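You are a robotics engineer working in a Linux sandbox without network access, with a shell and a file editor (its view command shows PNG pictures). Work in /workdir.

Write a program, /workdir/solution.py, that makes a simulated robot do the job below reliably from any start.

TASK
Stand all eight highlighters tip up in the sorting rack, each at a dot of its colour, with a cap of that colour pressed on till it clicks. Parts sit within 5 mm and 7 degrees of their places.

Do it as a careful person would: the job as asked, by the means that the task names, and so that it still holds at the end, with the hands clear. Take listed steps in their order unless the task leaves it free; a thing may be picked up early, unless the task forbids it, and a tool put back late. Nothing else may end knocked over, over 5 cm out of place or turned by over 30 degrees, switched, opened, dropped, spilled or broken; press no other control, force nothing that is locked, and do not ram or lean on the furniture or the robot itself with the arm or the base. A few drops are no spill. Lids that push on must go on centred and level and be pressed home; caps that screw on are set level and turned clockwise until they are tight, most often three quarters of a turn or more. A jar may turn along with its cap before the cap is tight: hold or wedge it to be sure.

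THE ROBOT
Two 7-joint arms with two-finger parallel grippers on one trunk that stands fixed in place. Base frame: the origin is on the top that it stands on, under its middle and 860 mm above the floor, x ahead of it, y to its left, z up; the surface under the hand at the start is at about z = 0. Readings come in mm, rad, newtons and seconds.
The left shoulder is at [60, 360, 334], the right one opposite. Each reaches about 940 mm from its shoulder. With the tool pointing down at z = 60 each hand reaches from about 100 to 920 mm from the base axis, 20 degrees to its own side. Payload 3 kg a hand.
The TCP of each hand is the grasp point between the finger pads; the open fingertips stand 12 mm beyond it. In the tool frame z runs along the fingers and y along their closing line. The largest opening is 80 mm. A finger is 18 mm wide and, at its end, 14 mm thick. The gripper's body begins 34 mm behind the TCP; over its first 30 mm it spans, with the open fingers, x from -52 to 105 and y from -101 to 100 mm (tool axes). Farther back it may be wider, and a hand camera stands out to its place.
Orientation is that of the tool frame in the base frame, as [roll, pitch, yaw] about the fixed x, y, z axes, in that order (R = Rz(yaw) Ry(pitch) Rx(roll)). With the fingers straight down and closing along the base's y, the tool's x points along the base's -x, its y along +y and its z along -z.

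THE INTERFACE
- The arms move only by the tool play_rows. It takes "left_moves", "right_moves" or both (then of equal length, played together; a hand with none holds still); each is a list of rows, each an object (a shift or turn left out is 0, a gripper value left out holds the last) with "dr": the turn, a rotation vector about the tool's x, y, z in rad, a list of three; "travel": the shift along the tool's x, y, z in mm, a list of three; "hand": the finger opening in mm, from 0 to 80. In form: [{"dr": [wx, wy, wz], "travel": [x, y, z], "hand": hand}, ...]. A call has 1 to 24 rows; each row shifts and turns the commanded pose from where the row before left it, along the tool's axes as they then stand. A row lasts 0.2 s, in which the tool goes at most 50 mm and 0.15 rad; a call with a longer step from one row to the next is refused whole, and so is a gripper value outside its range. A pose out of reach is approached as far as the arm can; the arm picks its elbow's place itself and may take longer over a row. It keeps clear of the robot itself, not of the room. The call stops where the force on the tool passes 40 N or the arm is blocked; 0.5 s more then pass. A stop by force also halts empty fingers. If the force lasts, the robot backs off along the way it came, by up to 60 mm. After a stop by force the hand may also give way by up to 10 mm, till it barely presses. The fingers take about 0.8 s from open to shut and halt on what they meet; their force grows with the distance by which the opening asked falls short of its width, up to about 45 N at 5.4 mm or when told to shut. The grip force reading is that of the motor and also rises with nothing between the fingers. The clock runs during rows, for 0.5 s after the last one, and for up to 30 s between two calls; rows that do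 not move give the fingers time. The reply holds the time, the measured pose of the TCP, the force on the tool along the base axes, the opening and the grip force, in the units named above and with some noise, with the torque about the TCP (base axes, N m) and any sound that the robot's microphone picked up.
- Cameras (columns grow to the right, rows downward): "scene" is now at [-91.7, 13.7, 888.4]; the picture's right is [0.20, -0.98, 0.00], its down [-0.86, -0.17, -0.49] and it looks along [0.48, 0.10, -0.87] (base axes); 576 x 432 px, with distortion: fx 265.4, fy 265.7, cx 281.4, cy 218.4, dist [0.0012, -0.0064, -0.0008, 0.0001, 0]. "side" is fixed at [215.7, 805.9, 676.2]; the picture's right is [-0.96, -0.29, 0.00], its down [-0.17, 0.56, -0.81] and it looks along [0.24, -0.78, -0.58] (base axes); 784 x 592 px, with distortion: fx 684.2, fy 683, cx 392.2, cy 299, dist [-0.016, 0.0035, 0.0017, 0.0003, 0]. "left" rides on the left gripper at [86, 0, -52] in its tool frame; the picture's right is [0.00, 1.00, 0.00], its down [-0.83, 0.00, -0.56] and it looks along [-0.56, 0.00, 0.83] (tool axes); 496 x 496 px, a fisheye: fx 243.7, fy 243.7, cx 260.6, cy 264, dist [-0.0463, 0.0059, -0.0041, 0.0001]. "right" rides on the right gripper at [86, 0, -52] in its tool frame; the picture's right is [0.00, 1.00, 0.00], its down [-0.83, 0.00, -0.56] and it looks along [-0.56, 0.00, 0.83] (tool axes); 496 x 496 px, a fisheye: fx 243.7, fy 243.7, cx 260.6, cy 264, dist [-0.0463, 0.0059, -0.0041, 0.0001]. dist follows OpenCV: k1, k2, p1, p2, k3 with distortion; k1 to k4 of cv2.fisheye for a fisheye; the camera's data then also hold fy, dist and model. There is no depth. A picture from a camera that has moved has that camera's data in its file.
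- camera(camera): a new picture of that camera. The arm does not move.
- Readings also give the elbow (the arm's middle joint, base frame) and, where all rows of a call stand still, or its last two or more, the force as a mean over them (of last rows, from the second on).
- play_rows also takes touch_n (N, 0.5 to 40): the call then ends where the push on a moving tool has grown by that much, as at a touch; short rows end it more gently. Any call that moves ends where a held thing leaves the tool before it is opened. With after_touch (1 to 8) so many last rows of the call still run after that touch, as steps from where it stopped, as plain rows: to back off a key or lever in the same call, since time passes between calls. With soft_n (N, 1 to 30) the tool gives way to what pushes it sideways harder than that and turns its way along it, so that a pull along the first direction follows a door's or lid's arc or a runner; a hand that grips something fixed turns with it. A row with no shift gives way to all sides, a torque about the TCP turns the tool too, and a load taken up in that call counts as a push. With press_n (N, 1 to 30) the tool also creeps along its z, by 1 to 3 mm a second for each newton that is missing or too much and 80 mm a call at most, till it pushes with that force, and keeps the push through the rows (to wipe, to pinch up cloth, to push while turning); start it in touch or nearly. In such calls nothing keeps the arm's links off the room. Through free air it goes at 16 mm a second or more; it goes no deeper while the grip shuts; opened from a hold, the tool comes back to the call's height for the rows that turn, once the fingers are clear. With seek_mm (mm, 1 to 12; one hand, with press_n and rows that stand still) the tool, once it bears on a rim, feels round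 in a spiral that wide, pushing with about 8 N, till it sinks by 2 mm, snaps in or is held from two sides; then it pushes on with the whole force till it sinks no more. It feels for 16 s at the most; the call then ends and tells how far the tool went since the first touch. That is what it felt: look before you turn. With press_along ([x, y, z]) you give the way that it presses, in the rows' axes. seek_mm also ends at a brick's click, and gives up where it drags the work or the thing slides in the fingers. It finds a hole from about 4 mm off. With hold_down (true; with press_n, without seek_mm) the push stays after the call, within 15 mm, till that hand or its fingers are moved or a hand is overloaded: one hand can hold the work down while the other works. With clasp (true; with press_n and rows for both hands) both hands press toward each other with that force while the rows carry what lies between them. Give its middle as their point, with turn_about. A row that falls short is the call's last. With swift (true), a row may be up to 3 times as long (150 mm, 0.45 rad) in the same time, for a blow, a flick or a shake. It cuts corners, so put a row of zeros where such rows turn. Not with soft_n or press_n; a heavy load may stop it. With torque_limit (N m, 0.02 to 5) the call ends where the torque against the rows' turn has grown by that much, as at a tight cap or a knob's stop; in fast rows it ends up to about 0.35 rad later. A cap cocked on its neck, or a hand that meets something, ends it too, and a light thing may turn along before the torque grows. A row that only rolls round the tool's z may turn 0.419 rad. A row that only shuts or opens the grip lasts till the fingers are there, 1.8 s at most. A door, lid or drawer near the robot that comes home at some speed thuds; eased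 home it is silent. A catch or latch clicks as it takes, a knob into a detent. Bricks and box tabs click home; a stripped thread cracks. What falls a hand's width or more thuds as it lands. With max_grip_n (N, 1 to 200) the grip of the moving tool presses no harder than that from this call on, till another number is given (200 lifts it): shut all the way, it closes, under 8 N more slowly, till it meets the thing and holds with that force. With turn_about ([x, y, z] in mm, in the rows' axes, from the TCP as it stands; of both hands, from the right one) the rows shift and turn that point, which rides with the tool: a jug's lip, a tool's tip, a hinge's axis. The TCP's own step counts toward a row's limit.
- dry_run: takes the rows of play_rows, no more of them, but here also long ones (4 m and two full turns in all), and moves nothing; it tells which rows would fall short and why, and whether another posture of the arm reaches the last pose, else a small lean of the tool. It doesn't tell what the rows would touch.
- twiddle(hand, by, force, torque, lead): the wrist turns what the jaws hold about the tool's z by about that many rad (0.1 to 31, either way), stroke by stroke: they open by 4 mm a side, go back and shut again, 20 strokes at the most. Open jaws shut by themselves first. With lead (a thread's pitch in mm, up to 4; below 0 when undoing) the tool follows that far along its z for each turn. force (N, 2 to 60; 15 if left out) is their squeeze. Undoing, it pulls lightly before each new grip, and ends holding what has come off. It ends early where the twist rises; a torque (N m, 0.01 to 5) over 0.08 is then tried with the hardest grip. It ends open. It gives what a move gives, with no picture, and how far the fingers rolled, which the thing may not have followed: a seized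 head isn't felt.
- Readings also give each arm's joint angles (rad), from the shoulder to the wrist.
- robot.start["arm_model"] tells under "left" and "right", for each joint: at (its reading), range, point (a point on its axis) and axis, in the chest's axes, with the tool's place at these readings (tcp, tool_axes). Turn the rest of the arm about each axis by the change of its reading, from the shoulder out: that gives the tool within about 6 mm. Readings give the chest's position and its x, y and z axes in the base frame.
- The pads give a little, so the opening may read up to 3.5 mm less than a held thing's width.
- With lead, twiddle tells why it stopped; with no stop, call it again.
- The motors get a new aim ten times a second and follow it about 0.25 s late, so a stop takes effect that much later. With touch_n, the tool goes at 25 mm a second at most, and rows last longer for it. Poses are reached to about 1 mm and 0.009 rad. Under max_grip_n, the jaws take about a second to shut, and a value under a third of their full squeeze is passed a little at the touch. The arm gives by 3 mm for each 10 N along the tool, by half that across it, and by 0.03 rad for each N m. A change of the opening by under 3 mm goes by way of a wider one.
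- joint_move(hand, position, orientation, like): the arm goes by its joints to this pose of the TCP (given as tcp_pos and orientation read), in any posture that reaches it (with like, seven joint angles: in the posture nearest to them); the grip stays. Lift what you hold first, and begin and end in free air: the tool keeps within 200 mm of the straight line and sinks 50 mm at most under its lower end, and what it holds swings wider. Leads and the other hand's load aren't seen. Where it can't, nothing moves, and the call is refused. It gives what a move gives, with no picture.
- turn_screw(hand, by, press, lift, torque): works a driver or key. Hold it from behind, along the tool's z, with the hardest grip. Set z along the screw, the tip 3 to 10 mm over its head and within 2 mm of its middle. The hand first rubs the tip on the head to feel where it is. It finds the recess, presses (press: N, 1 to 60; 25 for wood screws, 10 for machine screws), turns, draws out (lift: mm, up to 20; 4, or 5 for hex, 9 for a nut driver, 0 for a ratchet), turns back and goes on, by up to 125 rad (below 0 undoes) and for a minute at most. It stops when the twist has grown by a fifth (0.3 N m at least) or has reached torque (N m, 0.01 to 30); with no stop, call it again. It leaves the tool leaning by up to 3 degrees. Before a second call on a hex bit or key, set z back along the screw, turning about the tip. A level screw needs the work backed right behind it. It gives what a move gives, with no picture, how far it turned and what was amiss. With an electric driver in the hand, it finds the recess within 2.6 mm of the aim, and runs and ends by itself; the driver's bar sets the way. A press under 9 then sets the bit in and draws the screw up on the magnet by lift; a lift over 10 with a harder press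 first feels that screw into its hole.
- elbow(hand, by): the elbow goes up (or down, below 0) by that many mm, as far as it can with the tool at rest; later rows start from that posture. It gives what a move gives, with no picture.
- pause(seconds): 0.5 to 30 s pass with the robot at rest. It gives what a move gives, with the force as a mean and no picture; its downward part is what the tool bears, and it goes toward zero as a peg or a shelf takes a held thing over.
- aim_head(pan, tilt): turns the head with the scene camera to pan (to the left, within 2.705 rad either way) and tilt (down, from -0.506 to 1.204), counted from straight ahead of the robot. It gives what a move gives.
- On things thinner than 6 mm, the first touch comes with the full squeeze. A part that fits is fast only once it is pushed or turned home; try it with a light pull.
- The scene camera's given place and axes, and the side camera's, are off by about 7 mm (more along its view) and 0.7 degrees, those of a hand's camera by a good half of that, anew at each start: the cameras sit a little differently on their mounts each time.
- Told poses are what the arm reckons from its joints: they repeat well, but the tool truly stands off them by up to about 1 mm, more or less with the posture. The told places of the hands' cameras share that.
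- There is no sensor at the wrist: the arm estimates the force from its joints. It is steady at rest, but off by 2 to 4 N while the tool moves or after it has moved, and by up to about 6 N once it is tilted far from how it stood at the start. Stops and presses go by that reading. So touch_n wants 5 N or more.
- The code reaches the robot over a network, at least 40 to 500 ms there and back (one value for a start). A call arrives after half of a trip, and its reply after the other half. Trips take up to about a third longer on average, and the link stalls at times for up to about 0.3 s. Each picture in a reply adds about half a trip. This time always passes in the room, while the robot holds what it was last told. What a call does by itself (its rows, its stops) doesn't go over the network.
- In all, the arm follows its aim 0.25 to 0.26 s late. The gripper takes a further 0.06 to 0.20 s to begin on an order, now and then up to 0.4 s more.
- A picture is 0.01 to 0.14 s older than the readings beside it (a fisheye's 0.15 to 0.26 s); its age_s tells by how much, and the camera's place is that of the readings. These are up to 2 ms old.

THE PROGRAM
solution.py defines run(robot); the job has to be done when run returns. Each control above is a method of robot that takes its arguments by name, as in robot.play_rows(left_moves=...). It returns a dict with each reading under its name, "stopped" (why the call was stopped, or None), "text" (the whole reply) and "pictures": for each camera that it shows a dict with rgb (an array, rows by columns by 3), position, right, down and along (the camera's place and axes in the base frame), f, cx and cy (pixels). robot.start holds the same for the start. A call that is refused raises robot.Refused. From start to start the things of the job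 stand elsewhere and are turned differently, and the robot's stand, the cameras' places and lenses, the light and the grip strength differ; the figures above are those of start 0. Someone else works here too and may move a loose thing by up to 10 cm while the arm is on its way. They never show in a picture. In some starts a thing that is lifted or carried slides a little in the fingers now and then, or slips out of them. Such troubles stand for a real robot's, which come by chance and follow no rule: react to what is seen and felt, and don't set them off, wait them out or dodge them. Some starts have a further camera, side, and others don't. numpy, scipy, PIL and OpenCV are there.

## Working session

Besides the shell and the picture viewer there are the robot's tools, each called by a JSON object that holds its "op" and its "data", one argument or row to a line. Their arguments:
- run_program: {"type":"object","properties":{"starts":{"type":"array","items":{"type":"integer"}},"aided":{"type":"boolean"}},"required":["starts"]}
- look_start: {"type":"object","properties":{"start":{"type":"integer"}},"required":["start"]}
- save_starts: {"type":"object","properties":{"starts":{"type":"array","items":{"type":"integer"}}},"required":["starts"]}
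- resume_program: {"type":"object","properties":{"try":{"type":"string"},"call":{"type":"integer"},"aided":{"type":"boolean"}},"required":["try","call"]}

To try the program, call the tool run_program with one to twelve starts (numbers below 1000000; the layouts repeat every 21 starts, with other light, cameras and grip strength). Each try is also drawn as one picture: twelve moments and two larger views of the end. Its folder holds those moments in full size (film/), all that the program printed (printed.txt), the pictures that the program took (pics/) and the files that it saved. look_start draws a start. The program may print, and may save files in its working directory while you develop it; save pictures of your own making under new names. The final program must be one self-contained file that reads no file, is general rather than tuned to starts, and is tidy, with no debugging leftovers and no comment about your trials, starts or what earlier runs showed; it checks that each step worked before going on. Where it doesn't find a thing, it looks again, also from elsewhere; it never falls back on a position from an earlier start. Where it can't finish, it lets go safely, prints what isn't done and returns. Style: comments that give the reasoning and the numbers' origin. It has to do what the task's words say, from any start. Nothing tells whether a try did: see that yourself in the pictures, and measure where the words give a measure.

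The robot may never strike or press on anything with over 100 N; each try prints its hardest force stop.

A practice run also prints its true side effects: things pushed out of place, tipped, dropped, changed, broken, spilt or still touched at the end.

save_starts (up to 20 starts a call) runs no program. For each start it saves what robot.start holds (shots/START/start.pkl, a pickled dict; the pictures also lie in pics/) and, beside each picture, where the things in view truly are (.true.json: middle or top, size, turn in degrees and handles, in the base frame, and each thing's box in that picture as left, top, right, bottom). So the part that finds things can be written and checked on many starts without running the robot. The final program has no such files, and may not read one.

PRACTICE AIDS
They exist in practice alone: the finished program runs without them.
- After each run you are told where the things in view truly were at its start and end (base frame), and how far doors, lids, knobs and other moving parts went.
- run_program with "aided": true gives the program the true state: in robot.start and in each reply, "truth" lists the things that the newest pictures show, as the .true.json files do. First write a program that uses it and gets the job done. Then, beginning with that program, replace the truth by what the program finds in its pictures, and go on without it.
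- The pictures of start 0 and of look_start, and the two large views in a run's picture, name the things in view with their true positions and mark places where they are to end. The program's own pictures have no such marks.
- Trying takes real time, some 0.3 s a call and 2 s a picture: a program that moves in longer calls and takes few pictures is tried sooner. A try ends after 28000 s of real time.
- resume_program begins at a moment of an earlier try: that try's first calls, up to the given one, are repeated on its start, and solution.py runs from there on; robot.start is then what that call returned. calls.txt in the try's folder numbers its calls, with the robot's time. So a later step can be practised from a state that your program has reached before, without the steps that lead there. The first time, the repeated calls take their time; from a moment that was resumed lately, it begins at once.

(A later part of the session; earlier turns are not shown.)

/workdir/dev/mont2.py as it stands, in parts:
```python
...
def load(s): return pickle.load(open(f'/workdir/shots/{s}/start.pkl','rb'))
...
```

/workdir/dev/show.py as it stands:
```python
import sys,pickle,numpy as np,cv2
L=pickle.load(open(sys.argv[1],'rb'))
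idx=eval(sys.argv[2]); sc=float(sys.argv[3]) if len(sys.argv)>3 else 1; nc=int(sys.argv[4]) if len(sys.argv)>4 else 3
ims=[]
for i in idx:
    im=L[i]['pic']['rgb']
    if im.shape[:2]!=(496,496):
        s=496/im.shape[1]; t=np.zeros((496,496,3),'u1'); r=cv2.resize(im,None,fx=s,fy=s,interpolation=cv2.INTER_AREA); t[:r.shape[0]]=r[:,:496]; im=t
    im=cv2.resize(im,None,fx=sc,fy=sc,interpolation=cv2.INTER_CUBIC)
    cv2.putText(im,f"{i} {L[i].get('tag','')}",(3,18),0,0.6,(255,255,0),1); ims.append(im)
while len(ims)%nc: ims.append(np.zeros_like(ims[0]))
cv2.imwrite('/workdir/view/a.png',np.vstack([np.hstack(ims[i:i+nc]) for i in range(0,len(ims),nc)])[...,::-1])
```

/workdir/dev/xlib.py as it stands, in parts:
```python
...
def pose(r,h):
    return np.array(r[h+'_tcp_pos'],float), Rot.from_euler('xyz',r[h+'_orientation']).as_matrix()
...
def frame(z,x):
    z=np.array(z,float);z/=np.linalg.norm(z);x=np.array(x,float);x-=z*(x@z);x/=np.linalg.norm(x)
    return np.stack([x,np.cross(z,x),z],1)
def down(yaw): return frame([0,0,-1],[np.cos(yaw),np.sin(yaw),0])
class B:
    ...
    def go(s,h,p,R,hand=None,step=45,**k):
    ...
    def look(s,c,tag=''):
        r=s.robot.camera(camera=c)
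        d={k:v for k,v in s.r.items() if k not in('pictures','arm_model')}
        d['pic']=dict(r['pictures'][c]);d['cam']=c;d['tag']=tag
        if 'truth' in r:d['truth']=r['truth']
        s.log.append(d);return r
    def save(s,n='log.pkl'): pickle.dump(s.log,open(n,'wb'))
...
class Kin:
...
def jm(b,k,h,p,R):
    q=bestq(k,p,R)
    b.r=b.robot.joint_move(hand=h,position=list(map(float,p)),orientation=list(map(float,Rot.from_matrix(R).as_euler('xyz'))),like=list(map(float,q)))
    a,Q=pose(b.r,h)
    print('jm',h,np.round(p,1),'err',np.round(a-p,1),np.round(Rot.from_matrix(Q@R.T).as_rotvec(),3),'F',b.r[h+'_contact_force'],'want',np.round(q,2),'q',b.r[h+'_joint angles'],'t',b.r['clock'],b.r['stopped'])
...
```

View /workdir/view/a.png

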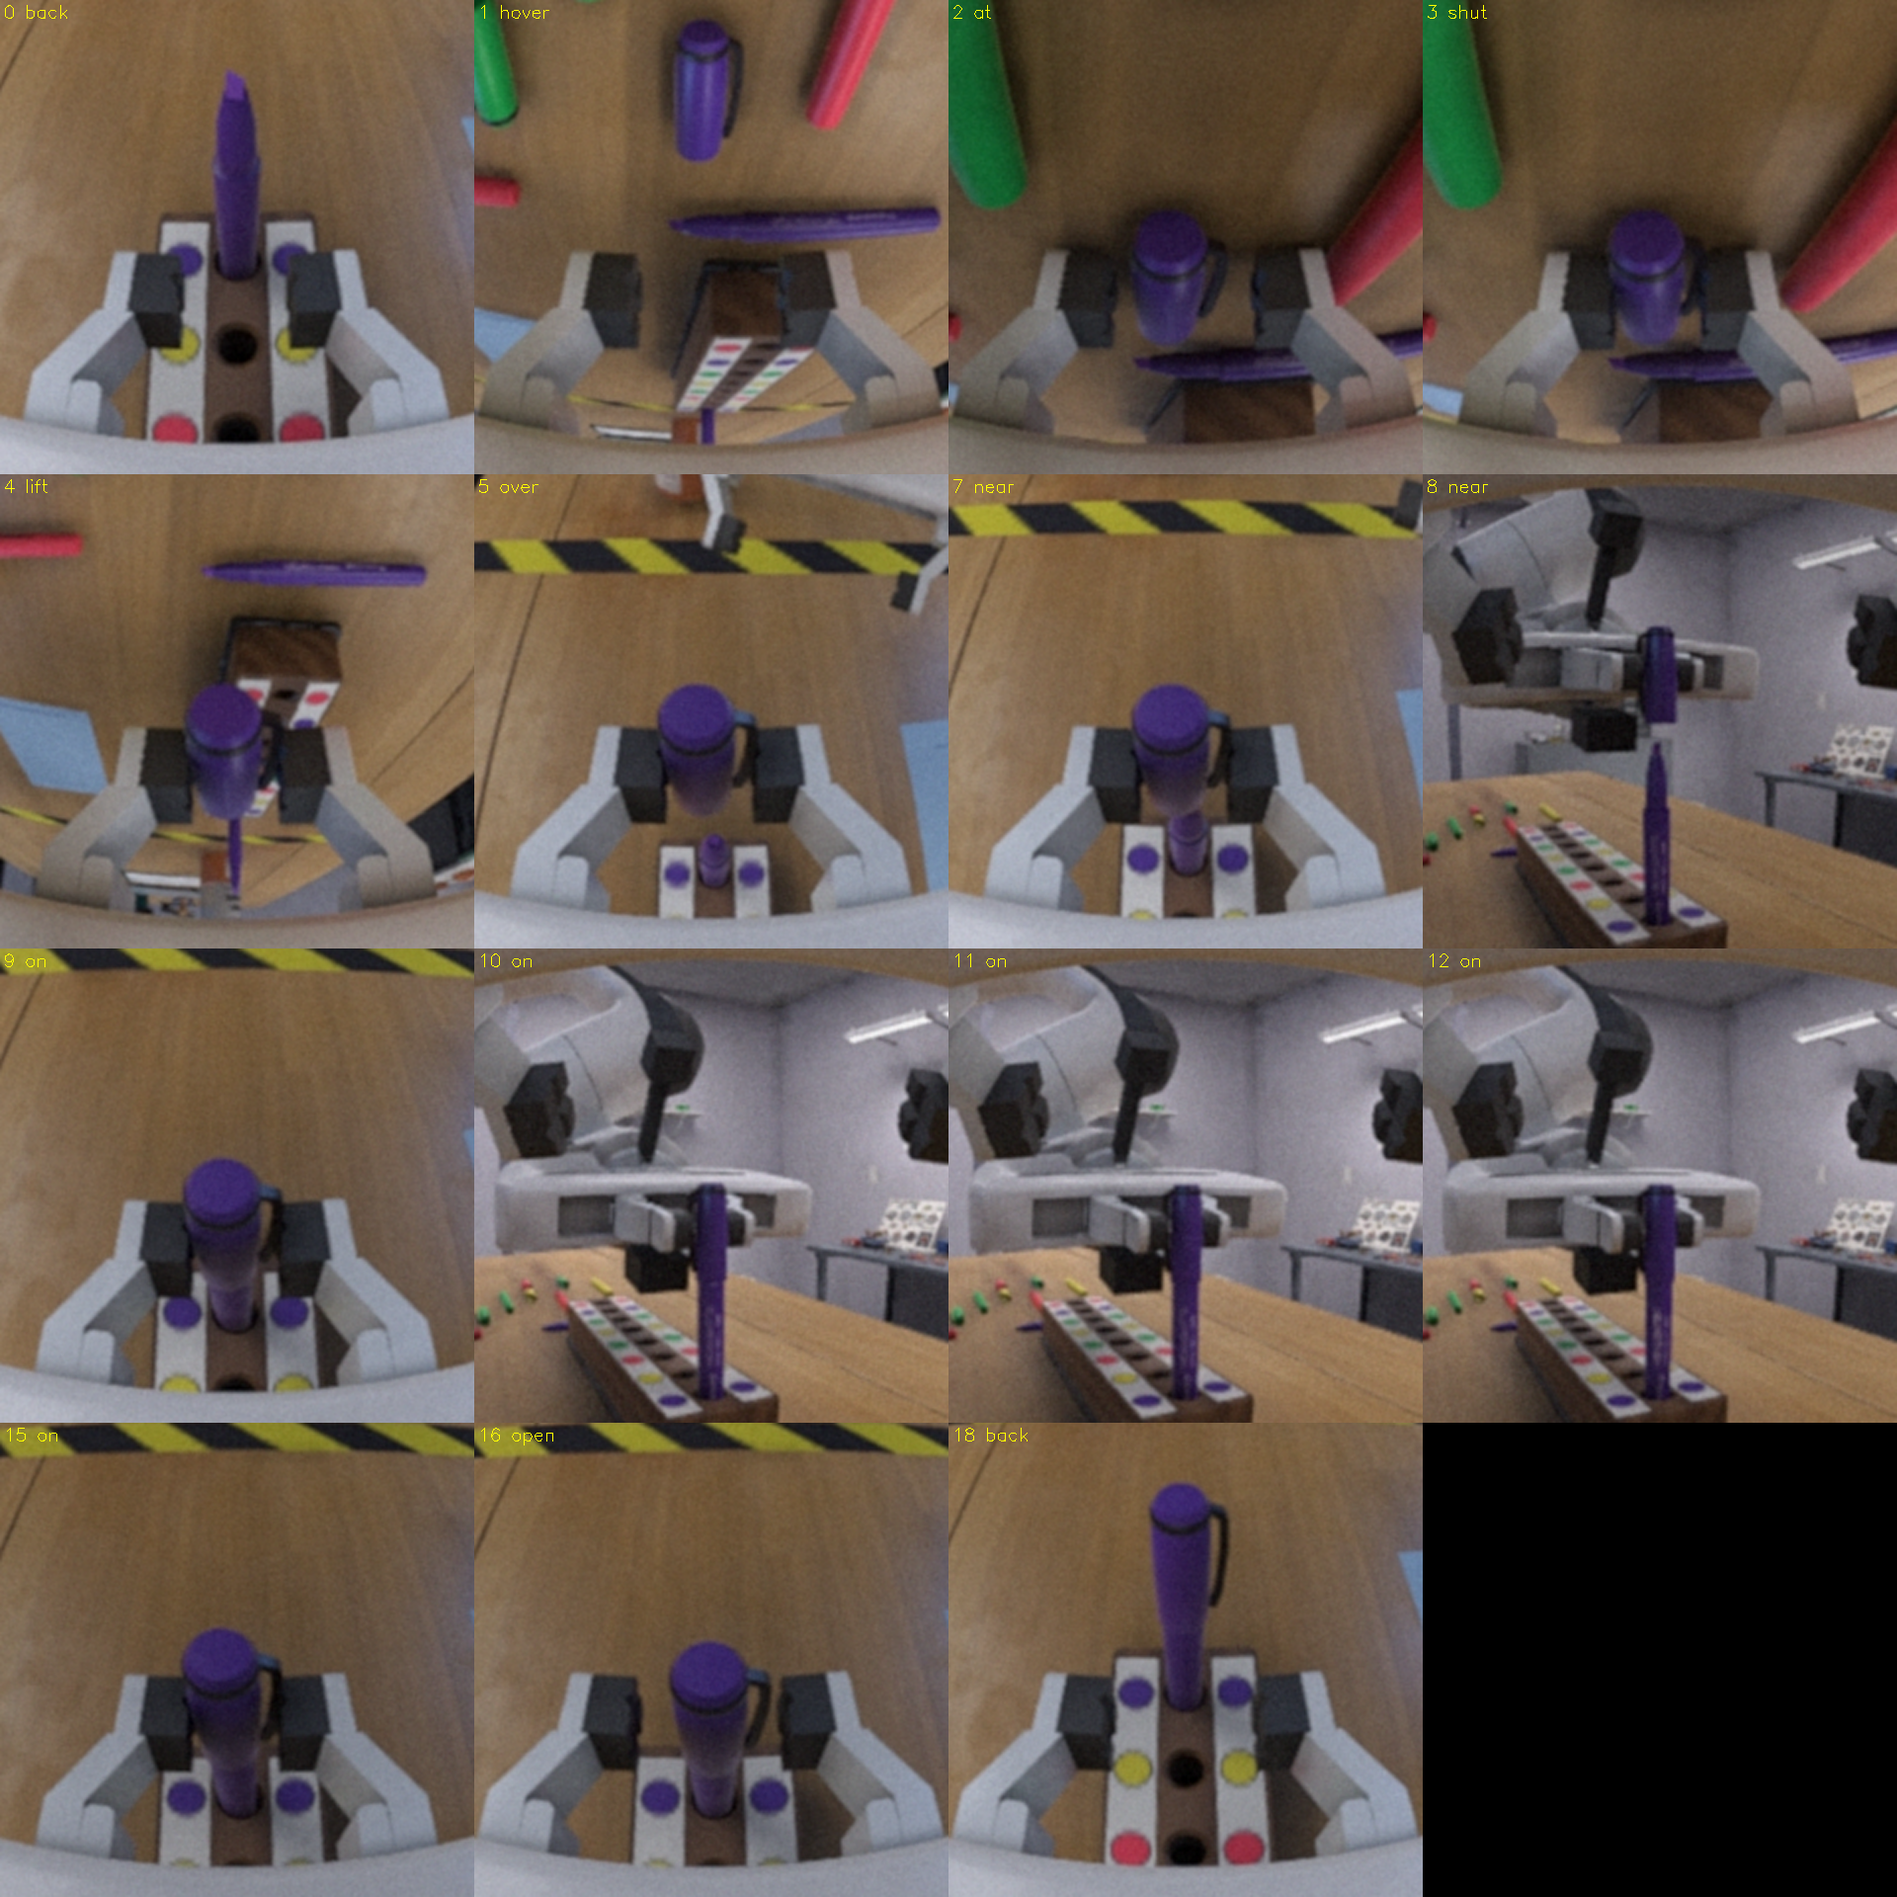

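```bash
cd /workdir; cat dev/xlib.py > solution.py; cat >> solution.py <<'E'
def run(robot):
    b=B(robot);h='left';K={h:Kin(robot.start,h) for h in('left','right')}
    Z=np.array([0,0,1.])
    def still(n=2):
        b.r=robot.play_rows(left_moves=[{}]*n)
    def chk():
        b.look(h);d=b.log[-1];p,R=pose(d,h);pic=d['pic']
        print('   cam',np.round(pic['position']-p-R@[86,0,-52],2),np.round(R.T@pic['along'],4),np.round(R.T@pic['right'],4),d['left_tcp_pos'])
    b.go('right',[350,-400,350],down(np.pi))
    for p,z,x in [([520,-150,170],[0,0,-1],[-1,0,0]),([480,-190,150],[0,0,-1],[0,1,0]),([440,-150,150],[0,0,-1],[1,0,0]),([430,-150,150],[.5,0,-.8],[0,0,-1]),([480,-100,150],[0,-.7,-.7],[0,0,1])]:
        R=frame(z,x);jm(b,K[h],h,np.array(p,float),R);chk();still();chk();
    H=np.array([480,-269,0.])
    for th in(0,5,10,15):
        t=np.radians(th);R=frame([0,-np.cos(t),-np.sin(t)],Z)
        jm(b,K[h],h,H+Z*140,R);b.go(h,H+Z*110,R);print('>>> horizontal',th);b.go(h,H+Z*70,R,touch_n=6,step=5);b.go(h,H+Z*140,R)
    for th in(0,10,-10):
        t=np.radians(th);tip=np.array([-1.,0,0]);R=frame(-np.cos(t)*Z-np.sin(t)*tip,tip)
        G=np.array([480,-325,0.])
        b.go(h,pose(b.r,h)[0]+Z*40,pose(b.r,h)[1],hand=20)
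        jm(b,K[h],h,G+Z*140,R);b.go(h,G+Z*30,R);print('>>> beside rack',th);b.go(h,G+Z*5,R,touch_n=6,step=3);b.go(h,G+Z*100,R)
    for th in(0,10,15,20,25,-20,-30):
        t=np.radians(th);tip=np.array([-1.,0,0]);R=frame(-np.cos(t)*Z-np.sin(t)*tip,tip)
        G=np.array([340,-130,0.]) if 0 else np.array([620,100,0.])
        if th==0: b.go(h,[480,-200,200],R);jm(b,K[h],h,G+Z*150,R)
        b.go(h,G+Z*60,R);b.go(h,G+Z*35,R);print('>>> table',th);b.go(h,G+Z*5,R,touch_n=6,step=3);b.go(h,G+Z*60,R)
    b.save()
E
```

```text
(no output)
```

{"op": "run_program", "data": {
  "starts": [0]
}}

```text
start 0: the program crashed; ended at 54 s after 39 calls; force stops 0; side effects: none; picture: runs/008_start0/film.png
truly, at the start (base frame, mm): highlighter middle [487.0, 38.0, 7.0], turned -175.0 degrees; highlighter middle [312.0, 146.0, 7.0], turned -2.0 degrees; highlighter middle [293.0, 36.0, 7.0], turned -174.0 degrees; highlighter middle [390.0, 210.0, 7.0], turned -176.0 degrees; highlighter middle [540.0, 240.0, 7.0], turned 90.0 degrees; highlighter middle [235.0, 185.0, 7.0], turned 1.0 degrees; highlighter middle [237.0, -102.0, 7.0], turned -90.0 degrees; highlighter middle [469.0, 170.0, 7.0], turned 180.0 degrees; highlighter cap middle [430.0, 114.0, 8.0], turned -172.0 degrees; highlighter cap middle [205.0, -20.0, 8.0], turned 1.0 degrees; highlighter cap middle [235.0, 292.0, 8.0], turned -81.0 degrees; highlighter cap middle [356.0, 117.0, 8.0], turned 7.0 degrees; highlighter cap middle [430.0, 220.0, 8.0], turned -177.0 degrees; highlighter cap middle [492.0, 301.0, 8.0], turned -176.0 degrees; highlighter cap middle [199.0, 169.0, 8.0], turned 3.0 degrees; highlighter cap middle [430.0, 300.0, 8.0], turned -177.0 degrees
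truly, at the end (base frame, mm): highlighter middle [487.0, 38.0, 7.0], turned -175.0 degrees; highlighter middle [312.0, 146.0, 7.0], turned -2.0 degrees; highlighter middle [293.0, 36.0, 7.0], turned -174.0 degrees; highlighter middle [390.0, 210.0, 7.0], turned -176.0 degrees; highlighter middle [540.0, 240.0, 7.0], turned 90.0 degrees; highlighter middle [235.0, 185.0, 7.0], turned 1.0 degrees; highlighter middle [237.0, -102.0, 7.0], turned -90.0 degrees; highlighter middle [469.0, 170.0, 7.0], turned 180.0 degrees; highlighter cap middle [430.0, 114.0, 8.0], turned -172.0 degrees; highlighter cap middle [205.0, -20.0, 8.0], turned 1.0 degrees; highlighter cap middle [235.0, 292.0, 8.0], turned -81.0 degrees; highlighter cap middle [356.0, 117.0, 8.0], turned 7.0 degrees; highlighter cap middle [430.0, 220.0, 8.0], turned -177.0 degrees; highlighter cap middle [492.0, 301.0, 8.0], turned -176.0 degrees; highlighter cap middle [199.0, 169.0, 8.0], turned 3.0 degrees; highlighter cap middle [430.0, 300.0, 8.0], turned -177.0 degrees
on the tool changed by as much as was asked; the commanded pose now lies on the row's line, as far along as the tool got
go left [ 480. -269.   70.] err [-1.1 -0.4 17.1] [ 0.007 -0.001  0.004] F [1.9, -0.7, 4.5] gap 80.0 q [0.894, 0.878, -0.038, 1.667, 2.267, 0.979, 0.475] t 45.2 []
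go left [ 480. -269.  140.] err [ 0.7  0.8 -0.9] [ 0.    -0.002 -0.004] F [3.3, 1.2, 2.8] gap 80.0 q [0.883, 0.766, -0.028, 1.723, 2.225, 0.951, 0.524] t 46.4 []
jm left [ 480. -269.  140.] err [ 0.1 -0.4  0.3] [-0.    -0.001 -0.004] F [3.5, 1.1, 3.3] want [ 0.89  0.75 -0.01  1.71  2.16  0.84  0.58] q [0.883, 0.749, -0.007, 1.707, 2.154, 0.84, 0.581] t 47.5 None
go left [ 480. -269.  110.] err [ 0.4  0.8 -0.4] [-0.    -0.001  0.005] F [2.5, 1.0, 3.2] gap 80.0 q [0.874, 0.81, 0.002, 1.681, 2.185, 0.853, 0.536] t 48.7 []
>>> horizontal 15
STOP stopped in row 7 (left hand): the force on the tool changed by as much as was asked; the commanded pose now lies on the row's line, as far along as the tool got
go left [ 480. -269.   70.] err [-0.4 -0.1 12.6] [ 0.003 -0.     0.003] F [0.9, -0.6, 2.7] gap 80.0 q [0.867, 0.871, 0.009, 1.646, 2.199, 0.862, 0.506] t 50.9 []
go left [ 480. -269.  140.] err [-0.6  0.4 -0.5] [ 0.004  0.001 -0.004] F [2.4, 0.1, 1.2] gap 80.0 q [0.859, 0.747, 0.023, 1.707, 2.145, 0.824, 0.576] t 52.1 []
go left [ 479.4 -268.6  179.5] err [ 0.8 -0.1  1. ] [-0.004 -0.002  0.002] F [3.7, -1.2, 1.8] gap 19.8 q [0.853, 0.667, 0.033, 1.737, 2.11, 0.794, 0.627] t 53.5 []
Traceback (most recent call last):
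  File "solution.py", line 134, in run
    jm(b,K[h],h,G+Z*140,R);b.go(h,G+Z*30,R);print('>>> beside rack',th);b.go(h,G+Z*5,R,touch_n=6,step=3);b.go(h,G+Z*100,R)
    ~~^^^^^^^^^^^^^^^^^^^^
  File "solution.py", line 107, in jm
    b.r=b.robot.joint_move(hand=h,position=list(map(float,p)),orientation=list(map(float,Rot.from_matrix(R).as_euler('xyz'))),like=list(map(float,q)))
        ~~~~~~~~~~~~~~~~~~^^^^^^^^^^^^^^^^^^^^^^^^^^^^^^^^^^^^^^^^^^^^^^^^^^^^^^^^^^^^^^^^^^^^^^^^^^^^^^^^^^^^^^^^^^^^^^^^^^^^^^^^^^^^^^^^^^^^^^^^^^^^
Refused: it found no way there; nothing moved
```

```bash
cd /workdir; d=$(ls -d runs/*_start0 | tail -1); grep "cam " $d/printed.txt; grep -A2 ">>>" $d/printed.txt | grep -v -e STOP -e "^--" | cut -c1-80
```

```text
   cam [0.   0.65 1.8 ] [-5.609e-01 -8.000e-04  8.279e-01] [2.e-04 1.e+00 1.e-03] [519.3, -150.4, 169.2]
   cam [-0.9   0.43  1.  ] [-0.5609  0.001   0.8279] [ 3.0e-04  1.0e+00 -1.2e-03] [520.4, -150.0, 170.0]
   cam [-0.54  1.11  0.86] [-5.615e-01  2.000e-04  8.275e-01] [1.e-03 1.e+00 4.e-04] [480.4, -190.1, 149.9]
   cam [-0.47  1.01  0.86] [-5.614e-01 -6.000e-04  8.275e-01] [-5.e-04  1.e+00  5.e-04] [480.4, -190.0, 149.9]
   cam [-0.14  0.94  0.74] [-0.563  -0.0013  0.8264] [2.0e-04 1.0e+00 1.7e-03] [439.4, -150.3, 149.8]
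   cam [-0.24  0.77  0.94] [-0.5631 -0.0021  0.8264] [-0.0012  1.      0.0017] [439.5, -150.3, 149.6]
   cam [-0.81  0.67  0.63] [-5.615e-01  7.000e-04  8.275e-01] [-0.0017  1.     -0.002 ] [429.7, -149.6, 149.9]
   cam [-0.71  0.78  0.62] [-0.5615 -0.001   0.8276] [-0.0017  1.      0.    ] [429.7, -149.6, 150.0]
   cam [-0.36  0.29  1.18] [-0.5644  0.0018  0.8255] [-1.0e-04  1.0e+00 -2.2e-03] [479.7, -100.2, 149.5]
   cam [-0.44  0.38  1.13] [-0.563   0.0014  0.8265] [ 1.0e-04  1.0e+00 -1.5e-03] [479.8, -100.1, 149.5]
>>> horizontal 0
go left [ 480. -269.   70.] err [-0.1 -0.7 26.1] [0.004 0.    0.005] F [1.0, 1.1
>>> horizontal 5
go left [ 480. -269.   70.] err [-0.7 -0.7 22.1] [ 0.003 -0.003 -0.004] F [2.8, 
>>> horizontal 10
go left [ 480. -269.   70.] err [-1.1 -0.4 17.1] [ 0.007 -0.001  0.004] F [1.9, 
>>> horizontal 15
go left [ 480. -269.   70.] err [-0.4 -0.1 12.6] [ 0.003 -0.     0.003] F [0.9, 
    jm(b,K[h],h,G+Z*140,R);b.go(h,G+Z*30,R);print('>>> beside rack',th);b.go(h,G
    ~~^^^^^^^^^^^^^^^^^^^^
  File "solution.py", line 107, in jm
```

```bash
cd /workdir; sed -i "s/\[350,-400,350\]/[450,-480,520]/; s/for th in(0,5,10,15):/for th in(15,):/" solution.py; sed -i "s/^    b.save()/    b.look('scene');b.save()/" solution.py
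```

```text
(no output)
```

{"op": "run_program", "data": {
  "starts": [0],
  "aided": true
}}

```text
start 0: the program crashed; ended at 55 s after 36 calls; force stops 0; side effects: none; picture: runs/009_start0/film.png
truly, at the start (base frame, mm): highlighter middle [487.0, 38.0, 7.0], turned -175.0 degrees; highlighter middle [312.0, 146.0, 7.0], turned -2.0 degrees; highlighter middle [293.0, 36.0, 7.0], turned -174.0 degrees; highlighter middle [390.0, 210.0, 7.0], turned -176.0 degrees; highlighter middle [540.0, 240.0, 7.0], turned 90.0 degrees; highlighter middle [235.0, 185.0, 7.0], turned 1.0 degrees; highlighter middle [237.0, -102.0, 7.0], turned -90.0 degrees; highlighter middle [469.0, 170.0, 7.0], turned 180.0 degrees; highlighter cap middle [430.0, 114.0, 8.0], turned -172.0 degrees; highlighter cap middle [205.0, -20.0, 8.0], turned 1.0 degrees; highlighter cap middle [235.0, 292.0, 8.0], turned -81.0 degrees; highlighter cap middle [356.0, 117.0, 8.0], turned 7.0 degrees; highlighter cap middle [430.0, 220.0, 8.0], turned -177.0 degrees; highlighter cap middle [492.0, 301.0, 8.0], turned -176.0 degrees; highlighter cap middle [199.0, 169.0, 8.0], turned 3.0 degrees; highlighter cap middle [430.0, 300.0, 8.0], turned -177.0 degrees
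truly, at the end (base frame, mm): highlighter middle [487.0, 38.0, 7.0], turned -175.0 degrees; highlighter middle [312.0, 146.0, 7.0], turned -2.0 degrees; highlighter middle [293.0, 36.0, 7.0], turned -174.0 degrees; highlighter middle [390.0, 210.0, 7.0], turned -176.0 degrees; highlighter middle [540.0, 240.0, 7.0], turned 90.0 degrees; highlighter middle [235.0, 185.0, 7.0], turned 1.0 degrees; highlighter middle [237.0, -102.0, 7.0], turned -90.0 degrees; highlighter middle [469.0, 170.0, 7.0], turned 180.0 degrees; highlighter cap middle [430.0, 114.0, 8.0], turned -172.0 degrees; highlighter cap middle [205.0, -20.0, 8.0], turned 1.0 degrees; highlighter cap middle [235.0, 292.0, 8.0], turned -81.0 degrees; highlighter cap middle [356.0, 117.0, 8.0], turned 7.0 degrees; highlighter cap middle [430.0, 220.0, 8.0], turned -177.0 degrees; highlighter cap middle [492.0, 301.0, 8.0], turned -176.0 degrees; highlighter cap middle [199.0, 169.0, 8.0], turned 3.0 degrees; highlighter cap middle [430.0, 300.0, 8.0], turned -177.0 degrees
0.004] F [-0.5, 1.5, -1.1] want [ 1.03  1.19 -0.03  0.67  0.03  1.28  1.01] q [1.04, 1.192, -0.047, 0.661, 0.04, 1.288, 1.009] t 43.7 None
go left [ 480. -325.   30.] err [-2.6  1.9  0.4] [-0.002  0.005  0.008] F [0.7, 2.2, 0.3] gap 19.8 q [1.028, 1.449, -0.026, 0.469, 0.031, 1.225, 1.021] t 45.2 []
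>>> beside rack 0
go left [ 480. -325.    5.] err [-2.6  1.7 25.6] [-0.002  0.005  0.006] F [0.4, 2.3, 0.3] gap 19.8 q [1.028, 1.449, -0.026, 0.469, 0.031, 1.225, 1.021] t 46.1 []
go left [ 480. -325.  100.] err [ 0.2  0.1 -0.4] [-0.004  0.002 -0.004] F [0.1, 2.3, -0.4] gap 19.8 q [1.011, 1.243, 0.021, 0.672, -0.017, 1.225, 1.021] t 47.3 []
go left [ 480.2 -324.9  139.6] err [0.4 0.3 0.5] [-0.002  0.     0.   ] F [-0.7, 2.1, 1.3] gap 19.8 q [1.011, 1.178, 0.023, 0.686, -0.017, 1.276, 1.021] t 48.4 []
jm left [ 480. -325.  140.] err [ 0.4 -0.1  0.4] [ 0.004  0.001 -0.001] F [-0.4, 1.7, 0.2] want [ 1.05  1.04 -0.    0.96 -0.17  1.06  1.13] q [1.056, 1.047, -0.01, 0.948, -0.166, 1.068, 1.124] t 49.8 None
go left [ 480. -325.   30.] err [ 0.   0.1 -0.6] [-0.004 -0.    -0.001] F [-1.4, 0.9, -1.6] gap 19.8 q [1.056, 1.253, -0.016, 0.862, -0.166, 0.944, 1.143] t 51.3 []
>>> beside rack 10
STOP stopped in row 5 (left hand): the force on the tool changed by as much as was asked; the commanded pose now lies on the row's line, as far along as the tool got
go left [ 480. -325.    5.] err [-0.7 -1.4 20.6] [-0.002 -0.    -0.001] F [-0.9, 0.2, -1.0] gap 19.8 q [1.058, 1.272, -0.016, 0.834, -0.166, 0.953, 1.143] t 53.0 []
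go left [ 480. -325.  100.] err [ 0.3  1.7 -0.8] [-0.004 -0.    -0.002] F [0.0, 0.0, 0.0] gap 19.8 q [1.054, 1.094, -0.012, 0.97, -0.164, 0.993, 1.131] t 54.1 []
go left [ 480.3 -323.3  139.2] err [ 0.3 -0.3  0.6] [-0.002  0.    -0.   ] F [-1.2, 0.7, -0.5] gap 19.8 q [1.054, 1.03, -0.01, 0.981, -0.162, 1.044, 1.122] t 55.1 []
Traceback (most recent call last):
  File "solution.py", line 134, in run
    jm(b,K[h],h,G+Z*140,R);b.go(h,G+Z*30,R);print('>>> beside rack',th);b.go(h,G+Z*5,R,touch_n=6,step=3);b.go(h,G+Z*100,R)
    ~~^^^^^^^^^^^^^^^^^^^^
  File "solution.py", line 106, in jm
    q=bestq(k,p,R)
  File "solution.py", line 104, in bestq
    return q[sc.argmax()]
             ~~~~~~~~~^^
ValueError: attempt to get argmax of an empty sequence
```

```bash
cd /workdir; d=$(ls -d runs/*_start0 | tail -1); grep -A2 ">>>" $d/printed.txt | grep -v -e STOP -e "^--" | cut -c1-80
```

```text
>>> horizontal 15
go left [ 480. -269.   70.] err [ 0.1  0.1 12.7] [ 0.004  0.    -0.002] F [1.6, 
>>> beside rack 0
go left [ 480. -325.    5.] err [-2.6  1.7 25.6] [-0.002  0.005  0.006] F [0.4, 
go left [ 480. -325.  100.] err [ 0.2  0.1 -0.4] [-0.004  0.002 -0.004] F [0.1, 
>>> beside rack 10
go left [ 480. -325.    5.] err [-0.7 -1.4 20.6] [-0.002 -0.    -0.001] F [-0.9,
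    jm(b,K[h],h,G+Z*140,R);b.go(h,G+Z*30,R);print('>>> beside rack',th);b.go(h,G
    ~~^^^^^^^^^^^^^^^^^^^^
  File "solution.py", line 106, in jm
```

```bash
cd /workdir; cat dev/xlib.py > solution.py; cat >> solution.py <<'E'
def run(robot):
    b=B(robot);h='left';K={h:Kin(robot.start,h) for h in('left','right')}
    Z=np.array([0,0,1.])
    def still(n=2):
        b.r=robot.play_rows(left_moves=[{}]*n)
    try:
        h='right'
        for th in(0,5,10,-10):
            t=np.radians(th);tip=np.array([-1.,0,0]);R=frame(-np.cos(t)*Z-np.sin(t)*tip,tip)
            G=np.array([480,-350,0.])
            b.go(h,G+Z*140,R,hand=20);b.go(h,G+Z*30,R);print('>>> beside rack',th);b.go(h,G+Z*5,R,touch_n=6,step=3);b.go(h,G+Z*100,R)
        for th in(0,10,15,20,25,-20,-30):
            t=np.radians(th);tip=np.array([-1.,0,0]);R=frame(-np.cos(t)*Z-np.sin(t)*tip,tip)
            G=np.array([600,-400,0.])
            b.go(h,G+Z*70,R);b.go(h,G+Z*35,R);print('>>> table',th);b.go(h,G+Z*5,R,touch_n=6,step=3);b.go(h,G+Z*60,R)
        b.go(h,[500,-400,300],down(np.pi));b.go(h,[450,-480,520],down(np.pi))
        h='left'
        for p,z,x in [([520,-150,170],[0,0,-1],[-1,0,0]),([480,-190,150],[0,0,-1],[0,1,0]),([440,-150,150],[0,0,-1],[1,0,0]),([430,-150,150],[.5,0,-.8],[0,0,-1]),([480,-100,150],[0,-.7,-.7],[0,0,1]),([480,-150,140],[0,-1,-.17],[0,0,1]),([480,-50,140],[0,-1,-.17],[0,0,1])]:
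            R=frame(z,x);jm(b,K[h],h,np.array(p,float),R);still();b.look(h,'rack')
        for p,yaw in [([430,200,110],np.pi),([330,170,110],np.pi),([500,260,90],np.pi/2+.3),([330,40,90],np.pi),([280,280,90],np.pi)]:
            jm(b,K[h],h,np.array(p,float)+Z*60,down(yaw));b.go(h,p,down(yaw));still();b.look(h,'items')
    except Exception as e: print('EXC',e)
    b.save()
E
```

```text
(no output)
```

{"op": "run_program", "data": {
  "starts": [0],
  "aided": true
}}

```text
start 0: the program ran to its end; ended at 139 s after 87 calls; force stops 0; side effects: none; picture: runs/010_start0/film.png
truly, at the start (base frame, mm): highlighter middle [487.0, 38.0, 7.0], turned -175.0 degrees; highlighter middle [312.0, 146.0, 7.0], turned -2.0 degrees; highlighter middle [293.0, 36.0, 7.0], turned -174.0 degrees; highlighter middle [390.0, 210.0, 7.0], turned -176.0 degrees; highlighter middle [540.0, 240.0, 7.0], turned 90.0 degrees; highlighter middle [235.0, 185.0, 7.0], turned 1.0 degrees; highlighter middle [237.0, -102.0, 7.0], turned -90.0 degrees; highlighter middle [469.0, 170.0, 7.0], turned 180.0 degrees; highlighter cap middle [430.0, 114.0, 8.0], turned -172.0 degrees; highlighter cap middle [205.0, -20.0, 8.0], turned 1.0 degrees; highlighter cap middle [235.0, 292.0, 8.0], turned -81.0 degrees; highlighter cap middle [356.0, 117.0, 8.0], turned 7.0 degrees; highlighter cap middle [430.0, 220.0, 8.0], turned -177.0 degrees; highlighter cap middle [492.0, 301.0, 8.0], turned -176.0 degrees; highlighter cap middle [199.0, 169.0, 8.0], turned 3.0 degrees; highlighter cap middle [430.0, 300.0, 8.0], turned -177.0 degrees
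truly, at the end (base frame, mm): highlighter middle [487.0, 38.0, 7.0], turned -175.0 degrees; highlighter middle [312.0, 146.0, 7.0], turned -2.0 degrees; highlighter middle [293.0, 36.0, 7.0], turned -174.0 degrees; highlighter middle [390.0, 210.0, 7.0], turned -176.0 degrees; highlighter middle [540.0, 240.0, 7.0], turned 90.0 degrees; highlighter middle [235.0, 185.0, 7.0], turned 1.0 degrees; highlighter middle [237.0, -102.0, 7.0], turned -90.0 degrees; highlighter middle [469.0, 170.0, 7.0], turned 180.0 degrees; highlighter cap middle [430.0, 114.0, 8.0], turned -172.0 degrees; highlighter cap middle [205.0, -20.0, 8.0], turned 1.0 degrees; highlighter cap middle [235.0, 292.0, 8.0], turned -81.0 degrees; highlighter cap middle [356.0, 117.0, 8.0], turned 7.0 degrees; highlighter cap middle [430.0, 220.0, 8.0], turned -177.0 degrees; highlighter cap middle [492.0, 301.0, 8.0], turned -176.0 degrees; highlighter cap middle [199.0, 169.0, 8.0], turned 3.0 degrees; highlighter cap middle [430.0, 300.0, 8.0], turned -177.0 degrees
  -0.61  2.1  -0.56  0.39  1.56] q [1.573, 0.501, -0.607, 2.096, -0.564, 0.396, 1.566] t 94.0 None
jm left [ 480. -100.  150.] err [-0.4  0.1  0. ] [ 0.001 -0.001  0.003] F [-0.5, 0.5, 0.5] want [0.67 0.4  0.13 2.11 1.52 0.48 0.98] q [0.679, 0.401, 0.119, 2.115, 1.522, 0.483, 0.984] t 99.3 None
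jm left [ 480. -150.  140.] err [-0.1  0.3 -0.3] [-0.003  0.002  0.   ] F [1.8, -1.5, 1.5] want [ 0.75  0.59 -0.06  2.06  2.15  1.13  0.44] q [0.761, 0.588, -0.072, 2.061, 2.149, 1.138, 0.438] t 102.7 None
jm left [480. -50. 140.] err [0.1 0.4 0.2] [-0.001 -0.     0.001] F [1.2, 0.4, 1.1] want [ 0.56  0.48 -0.05  2.26  2.    1.24  0.38] q [0.534, 0.478, -0.019, 2.26, 1.995, 1.225, 0.374] t 105.5 None
jm left [430. 200. 170.] err [-0.3  0.3  0.1] [ 0.    -0.004  0.002] F [-0.5, 1.4, -2.5] want [ 0.41 -0.13 -0.    2.71 -0.    0.56  0.41] q [0.49, -0.133, -0.087, 2.712, -0.023, 0.559, 0.426] t 110.7 None
go left [430 200 110] err [-0.1 -0.1 -0.4] [ 0.     0.005 -0.004] F [-1.5, 1.1, -1.0] gap 80.0 q [0.49, 0.056, -0.08, 2.714, 0.017, 0.377, 0.393] t 112.0 []
jm left [330. 170. 170.] err [-0.2  0.   0.1] [-0.001 -0.002 -0.002] F [-0.2, 3.2, -1.3] want [ 0.61 -0.35  0.01  2.93  0.    0.56  0.61] q [0.583, -0.353, 0.038, 2.936, 0.023, 0.557, 0.599] t 115.1 None
go left [330 170 110] err [0.3 0.2 0.2] [-0.001  0.002 -0.002] F [-1.5, 0.6, 0.6] gap 80.0 q [0.572, -0.113, 0.044, 2.943, 0.019, 0.314, 0.597] t 116.3 []
jm left [500. 260. 150.] err [-0.1  0.2  0.2] [-0.003 -0.     0.   ] F [-1.9, 0.8, -0.3] want [ 0.39  0.05 -0.17  2.56  0.02  0.53 -1.06] q [0.417, 0.045, -0.192, 2.564, 0.024, 0.531, -1.066] t 121.0 None
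go left [500 260  90] err [ 0.4  0.2 -0.6] [ 0.005 -0.     0.   ] F [-1.9, 0.5, 1.1] gap 80.0 q [0.403, 0.22, -0.164, 2.555, 0.084, 0.372, -1.107] t 122.2 []
jm left [330.  40. 150.] err [-0.1  0.1 -0.2] [0.004 0.002 0.004] F [0.8, 2.8, -0.1] want [ 0.85 -0.03  0.02  2.67  0.    0.51  0.87] q [0.862, -0.031, 0.009, 2.665, 0.0, 0.511, 0.874] t 127.3 None
go left [330  40  90] err [ 0.1 -0.1  0.1] [-0.006  0.002 -0.006] F [-1.0, 1.2, 2.1] gap 80.0 q [0.852, 0.15, 0.017, 2.665, 0.007, 0.323, 0.855] t 128.4 []
jm left [280. 280. 150.] err [ 0.5 -0.2 -0.6] [0.001 0.    0.   ] F [-1.3, 1.0, -0.9] want [-0.95 -0.18  1.18  2.71 -2.8  -0.52 -3.22] q [-0.892, -0.152, 1.14, 2.705, -2.861, -0.515, -3.143] t 136.4 None
go left [280 280  90] err [-0.9  0.1  0.3] [0.002 0.    0.   ] F [-1.4, 1.0, 0.7] gap 80.0 q [-1.868, -0.22, 2.037, 2.745, -2.548, -0.353, -3.527] t 137.8 []
```

```bash
cd /workdir; d=$(ls -d runs/*_start0 | tail -1); echo $d; grep -A2 ">>>" $d/printed.txt | grep -v -e STOP -e "^--" | cut -c1-60; grep EXC $d/printed.txt
```

```text
runs/010_start0
>>> beside rack 0
go right [ 480. -350.    5.] err [ 0.1 -0.1  7.6] [ 0.001 -0
>>> beside rack 5
go right [ 480. -350.    5.] err [ 0.4 -0.3  8.2] [0.002 0.0
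>>> beside rack 10
go right [ 480. -350.    5.] err [-1.2  0.   8.8] [-0.002 -0
>>> beside rack -10
go right [ 480. -350.    5.] err [0.  0.1 8.7] [ 0.    -0.00
>>> table 0
go right [ 600. -400.    5.] err [0.2 0.1 7.7] [ 0.002 -0.  
>>> table 10
go right [ 600. -400.    5.] err [-0.6 -0.9  9. ] [ 0.002 -0
>>> table 15
go right [ 600. -400.    5.] err [-0.5  0.1  9.5] [ 0.002 -0
>>> table 20
go right [ 600. -400.    5.] err [0.6 0.2 9.9] [0.001 0.    
>>> table 25
go right [ 600. -400.    5.] err [-0.9  0.1 10.3] [ 0.002  0
>>> table -20
go right [ 600. -400.    5.] err [-0.5  0.   9.8] [ 0.001 -0
>>> table -30
go right [ 600. -400.    5.] err [ 0.4  0.2 10.4] [-0.001  0
```

```bash
cd /workdir; cat > dev/t2.py <<'E'
import sys,pickle;sys.path.insert(0,'/workdir/dev')
from xlib import *
np.set_printoptions(suppress=True,precision=2,linewidth=170)
def proj(p,P):
    X=np.array(P,float)-p['position'];return np.stack([X@p['right']/(X@p['along'])*p['f']+p['cx'],X@p['down']/(X@p['along'])*p['fy']+p['cy']],-1)
ims=[]
for s,c in((6,'side'),(11,'side'),(10,'side')):
    p=pickle.load(open(f'shots/{s}/start.pkl','rb'))['pictures'][c];im=cv2.resize(p['rgb'],None,fx=2,fy=2,interpolation=cv2.INTER_CUBIC)
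    a=np.linspace(0,6.3,40)
    for z,r in((0,50),(50,50),(100,50),(200,20),(300,20)):
        cv2.polylines(im,[(proj(p,np.stack([r*np.cos(a),r*np.sin(a),a*0+z],1))*2).astype('i4')],0,(255,255,0))
    for z,r in((0,80),(140,60),(250,60)):
        cv2.polylines(im,[(proj(p,np.stack([60+r*np.cos(a),360+r*np.sin(a),a*0+z],1))*2).astype('i4')],0,(0,255,0))
    u,v=(proj(p,[30,150,100])*2).astype(int)
    im=cv2.copyMakeBorder(im,400,400,500,500,0)
    ims.append(im[v+400-330:v+400+270,u+500-420:u+500+480])
cv2.imwrite('view/a.png',np.hstack(ims[:2])[...,::-1])
E
python3 dev/t2.py; python3 dev/show.py runs/010_start0/log.pkl "[3,4,5,6,7,8,9,10]" 1 4; cp view/a.png view/b.png; python3 dev/t2.py
```

```text
(no output)
```

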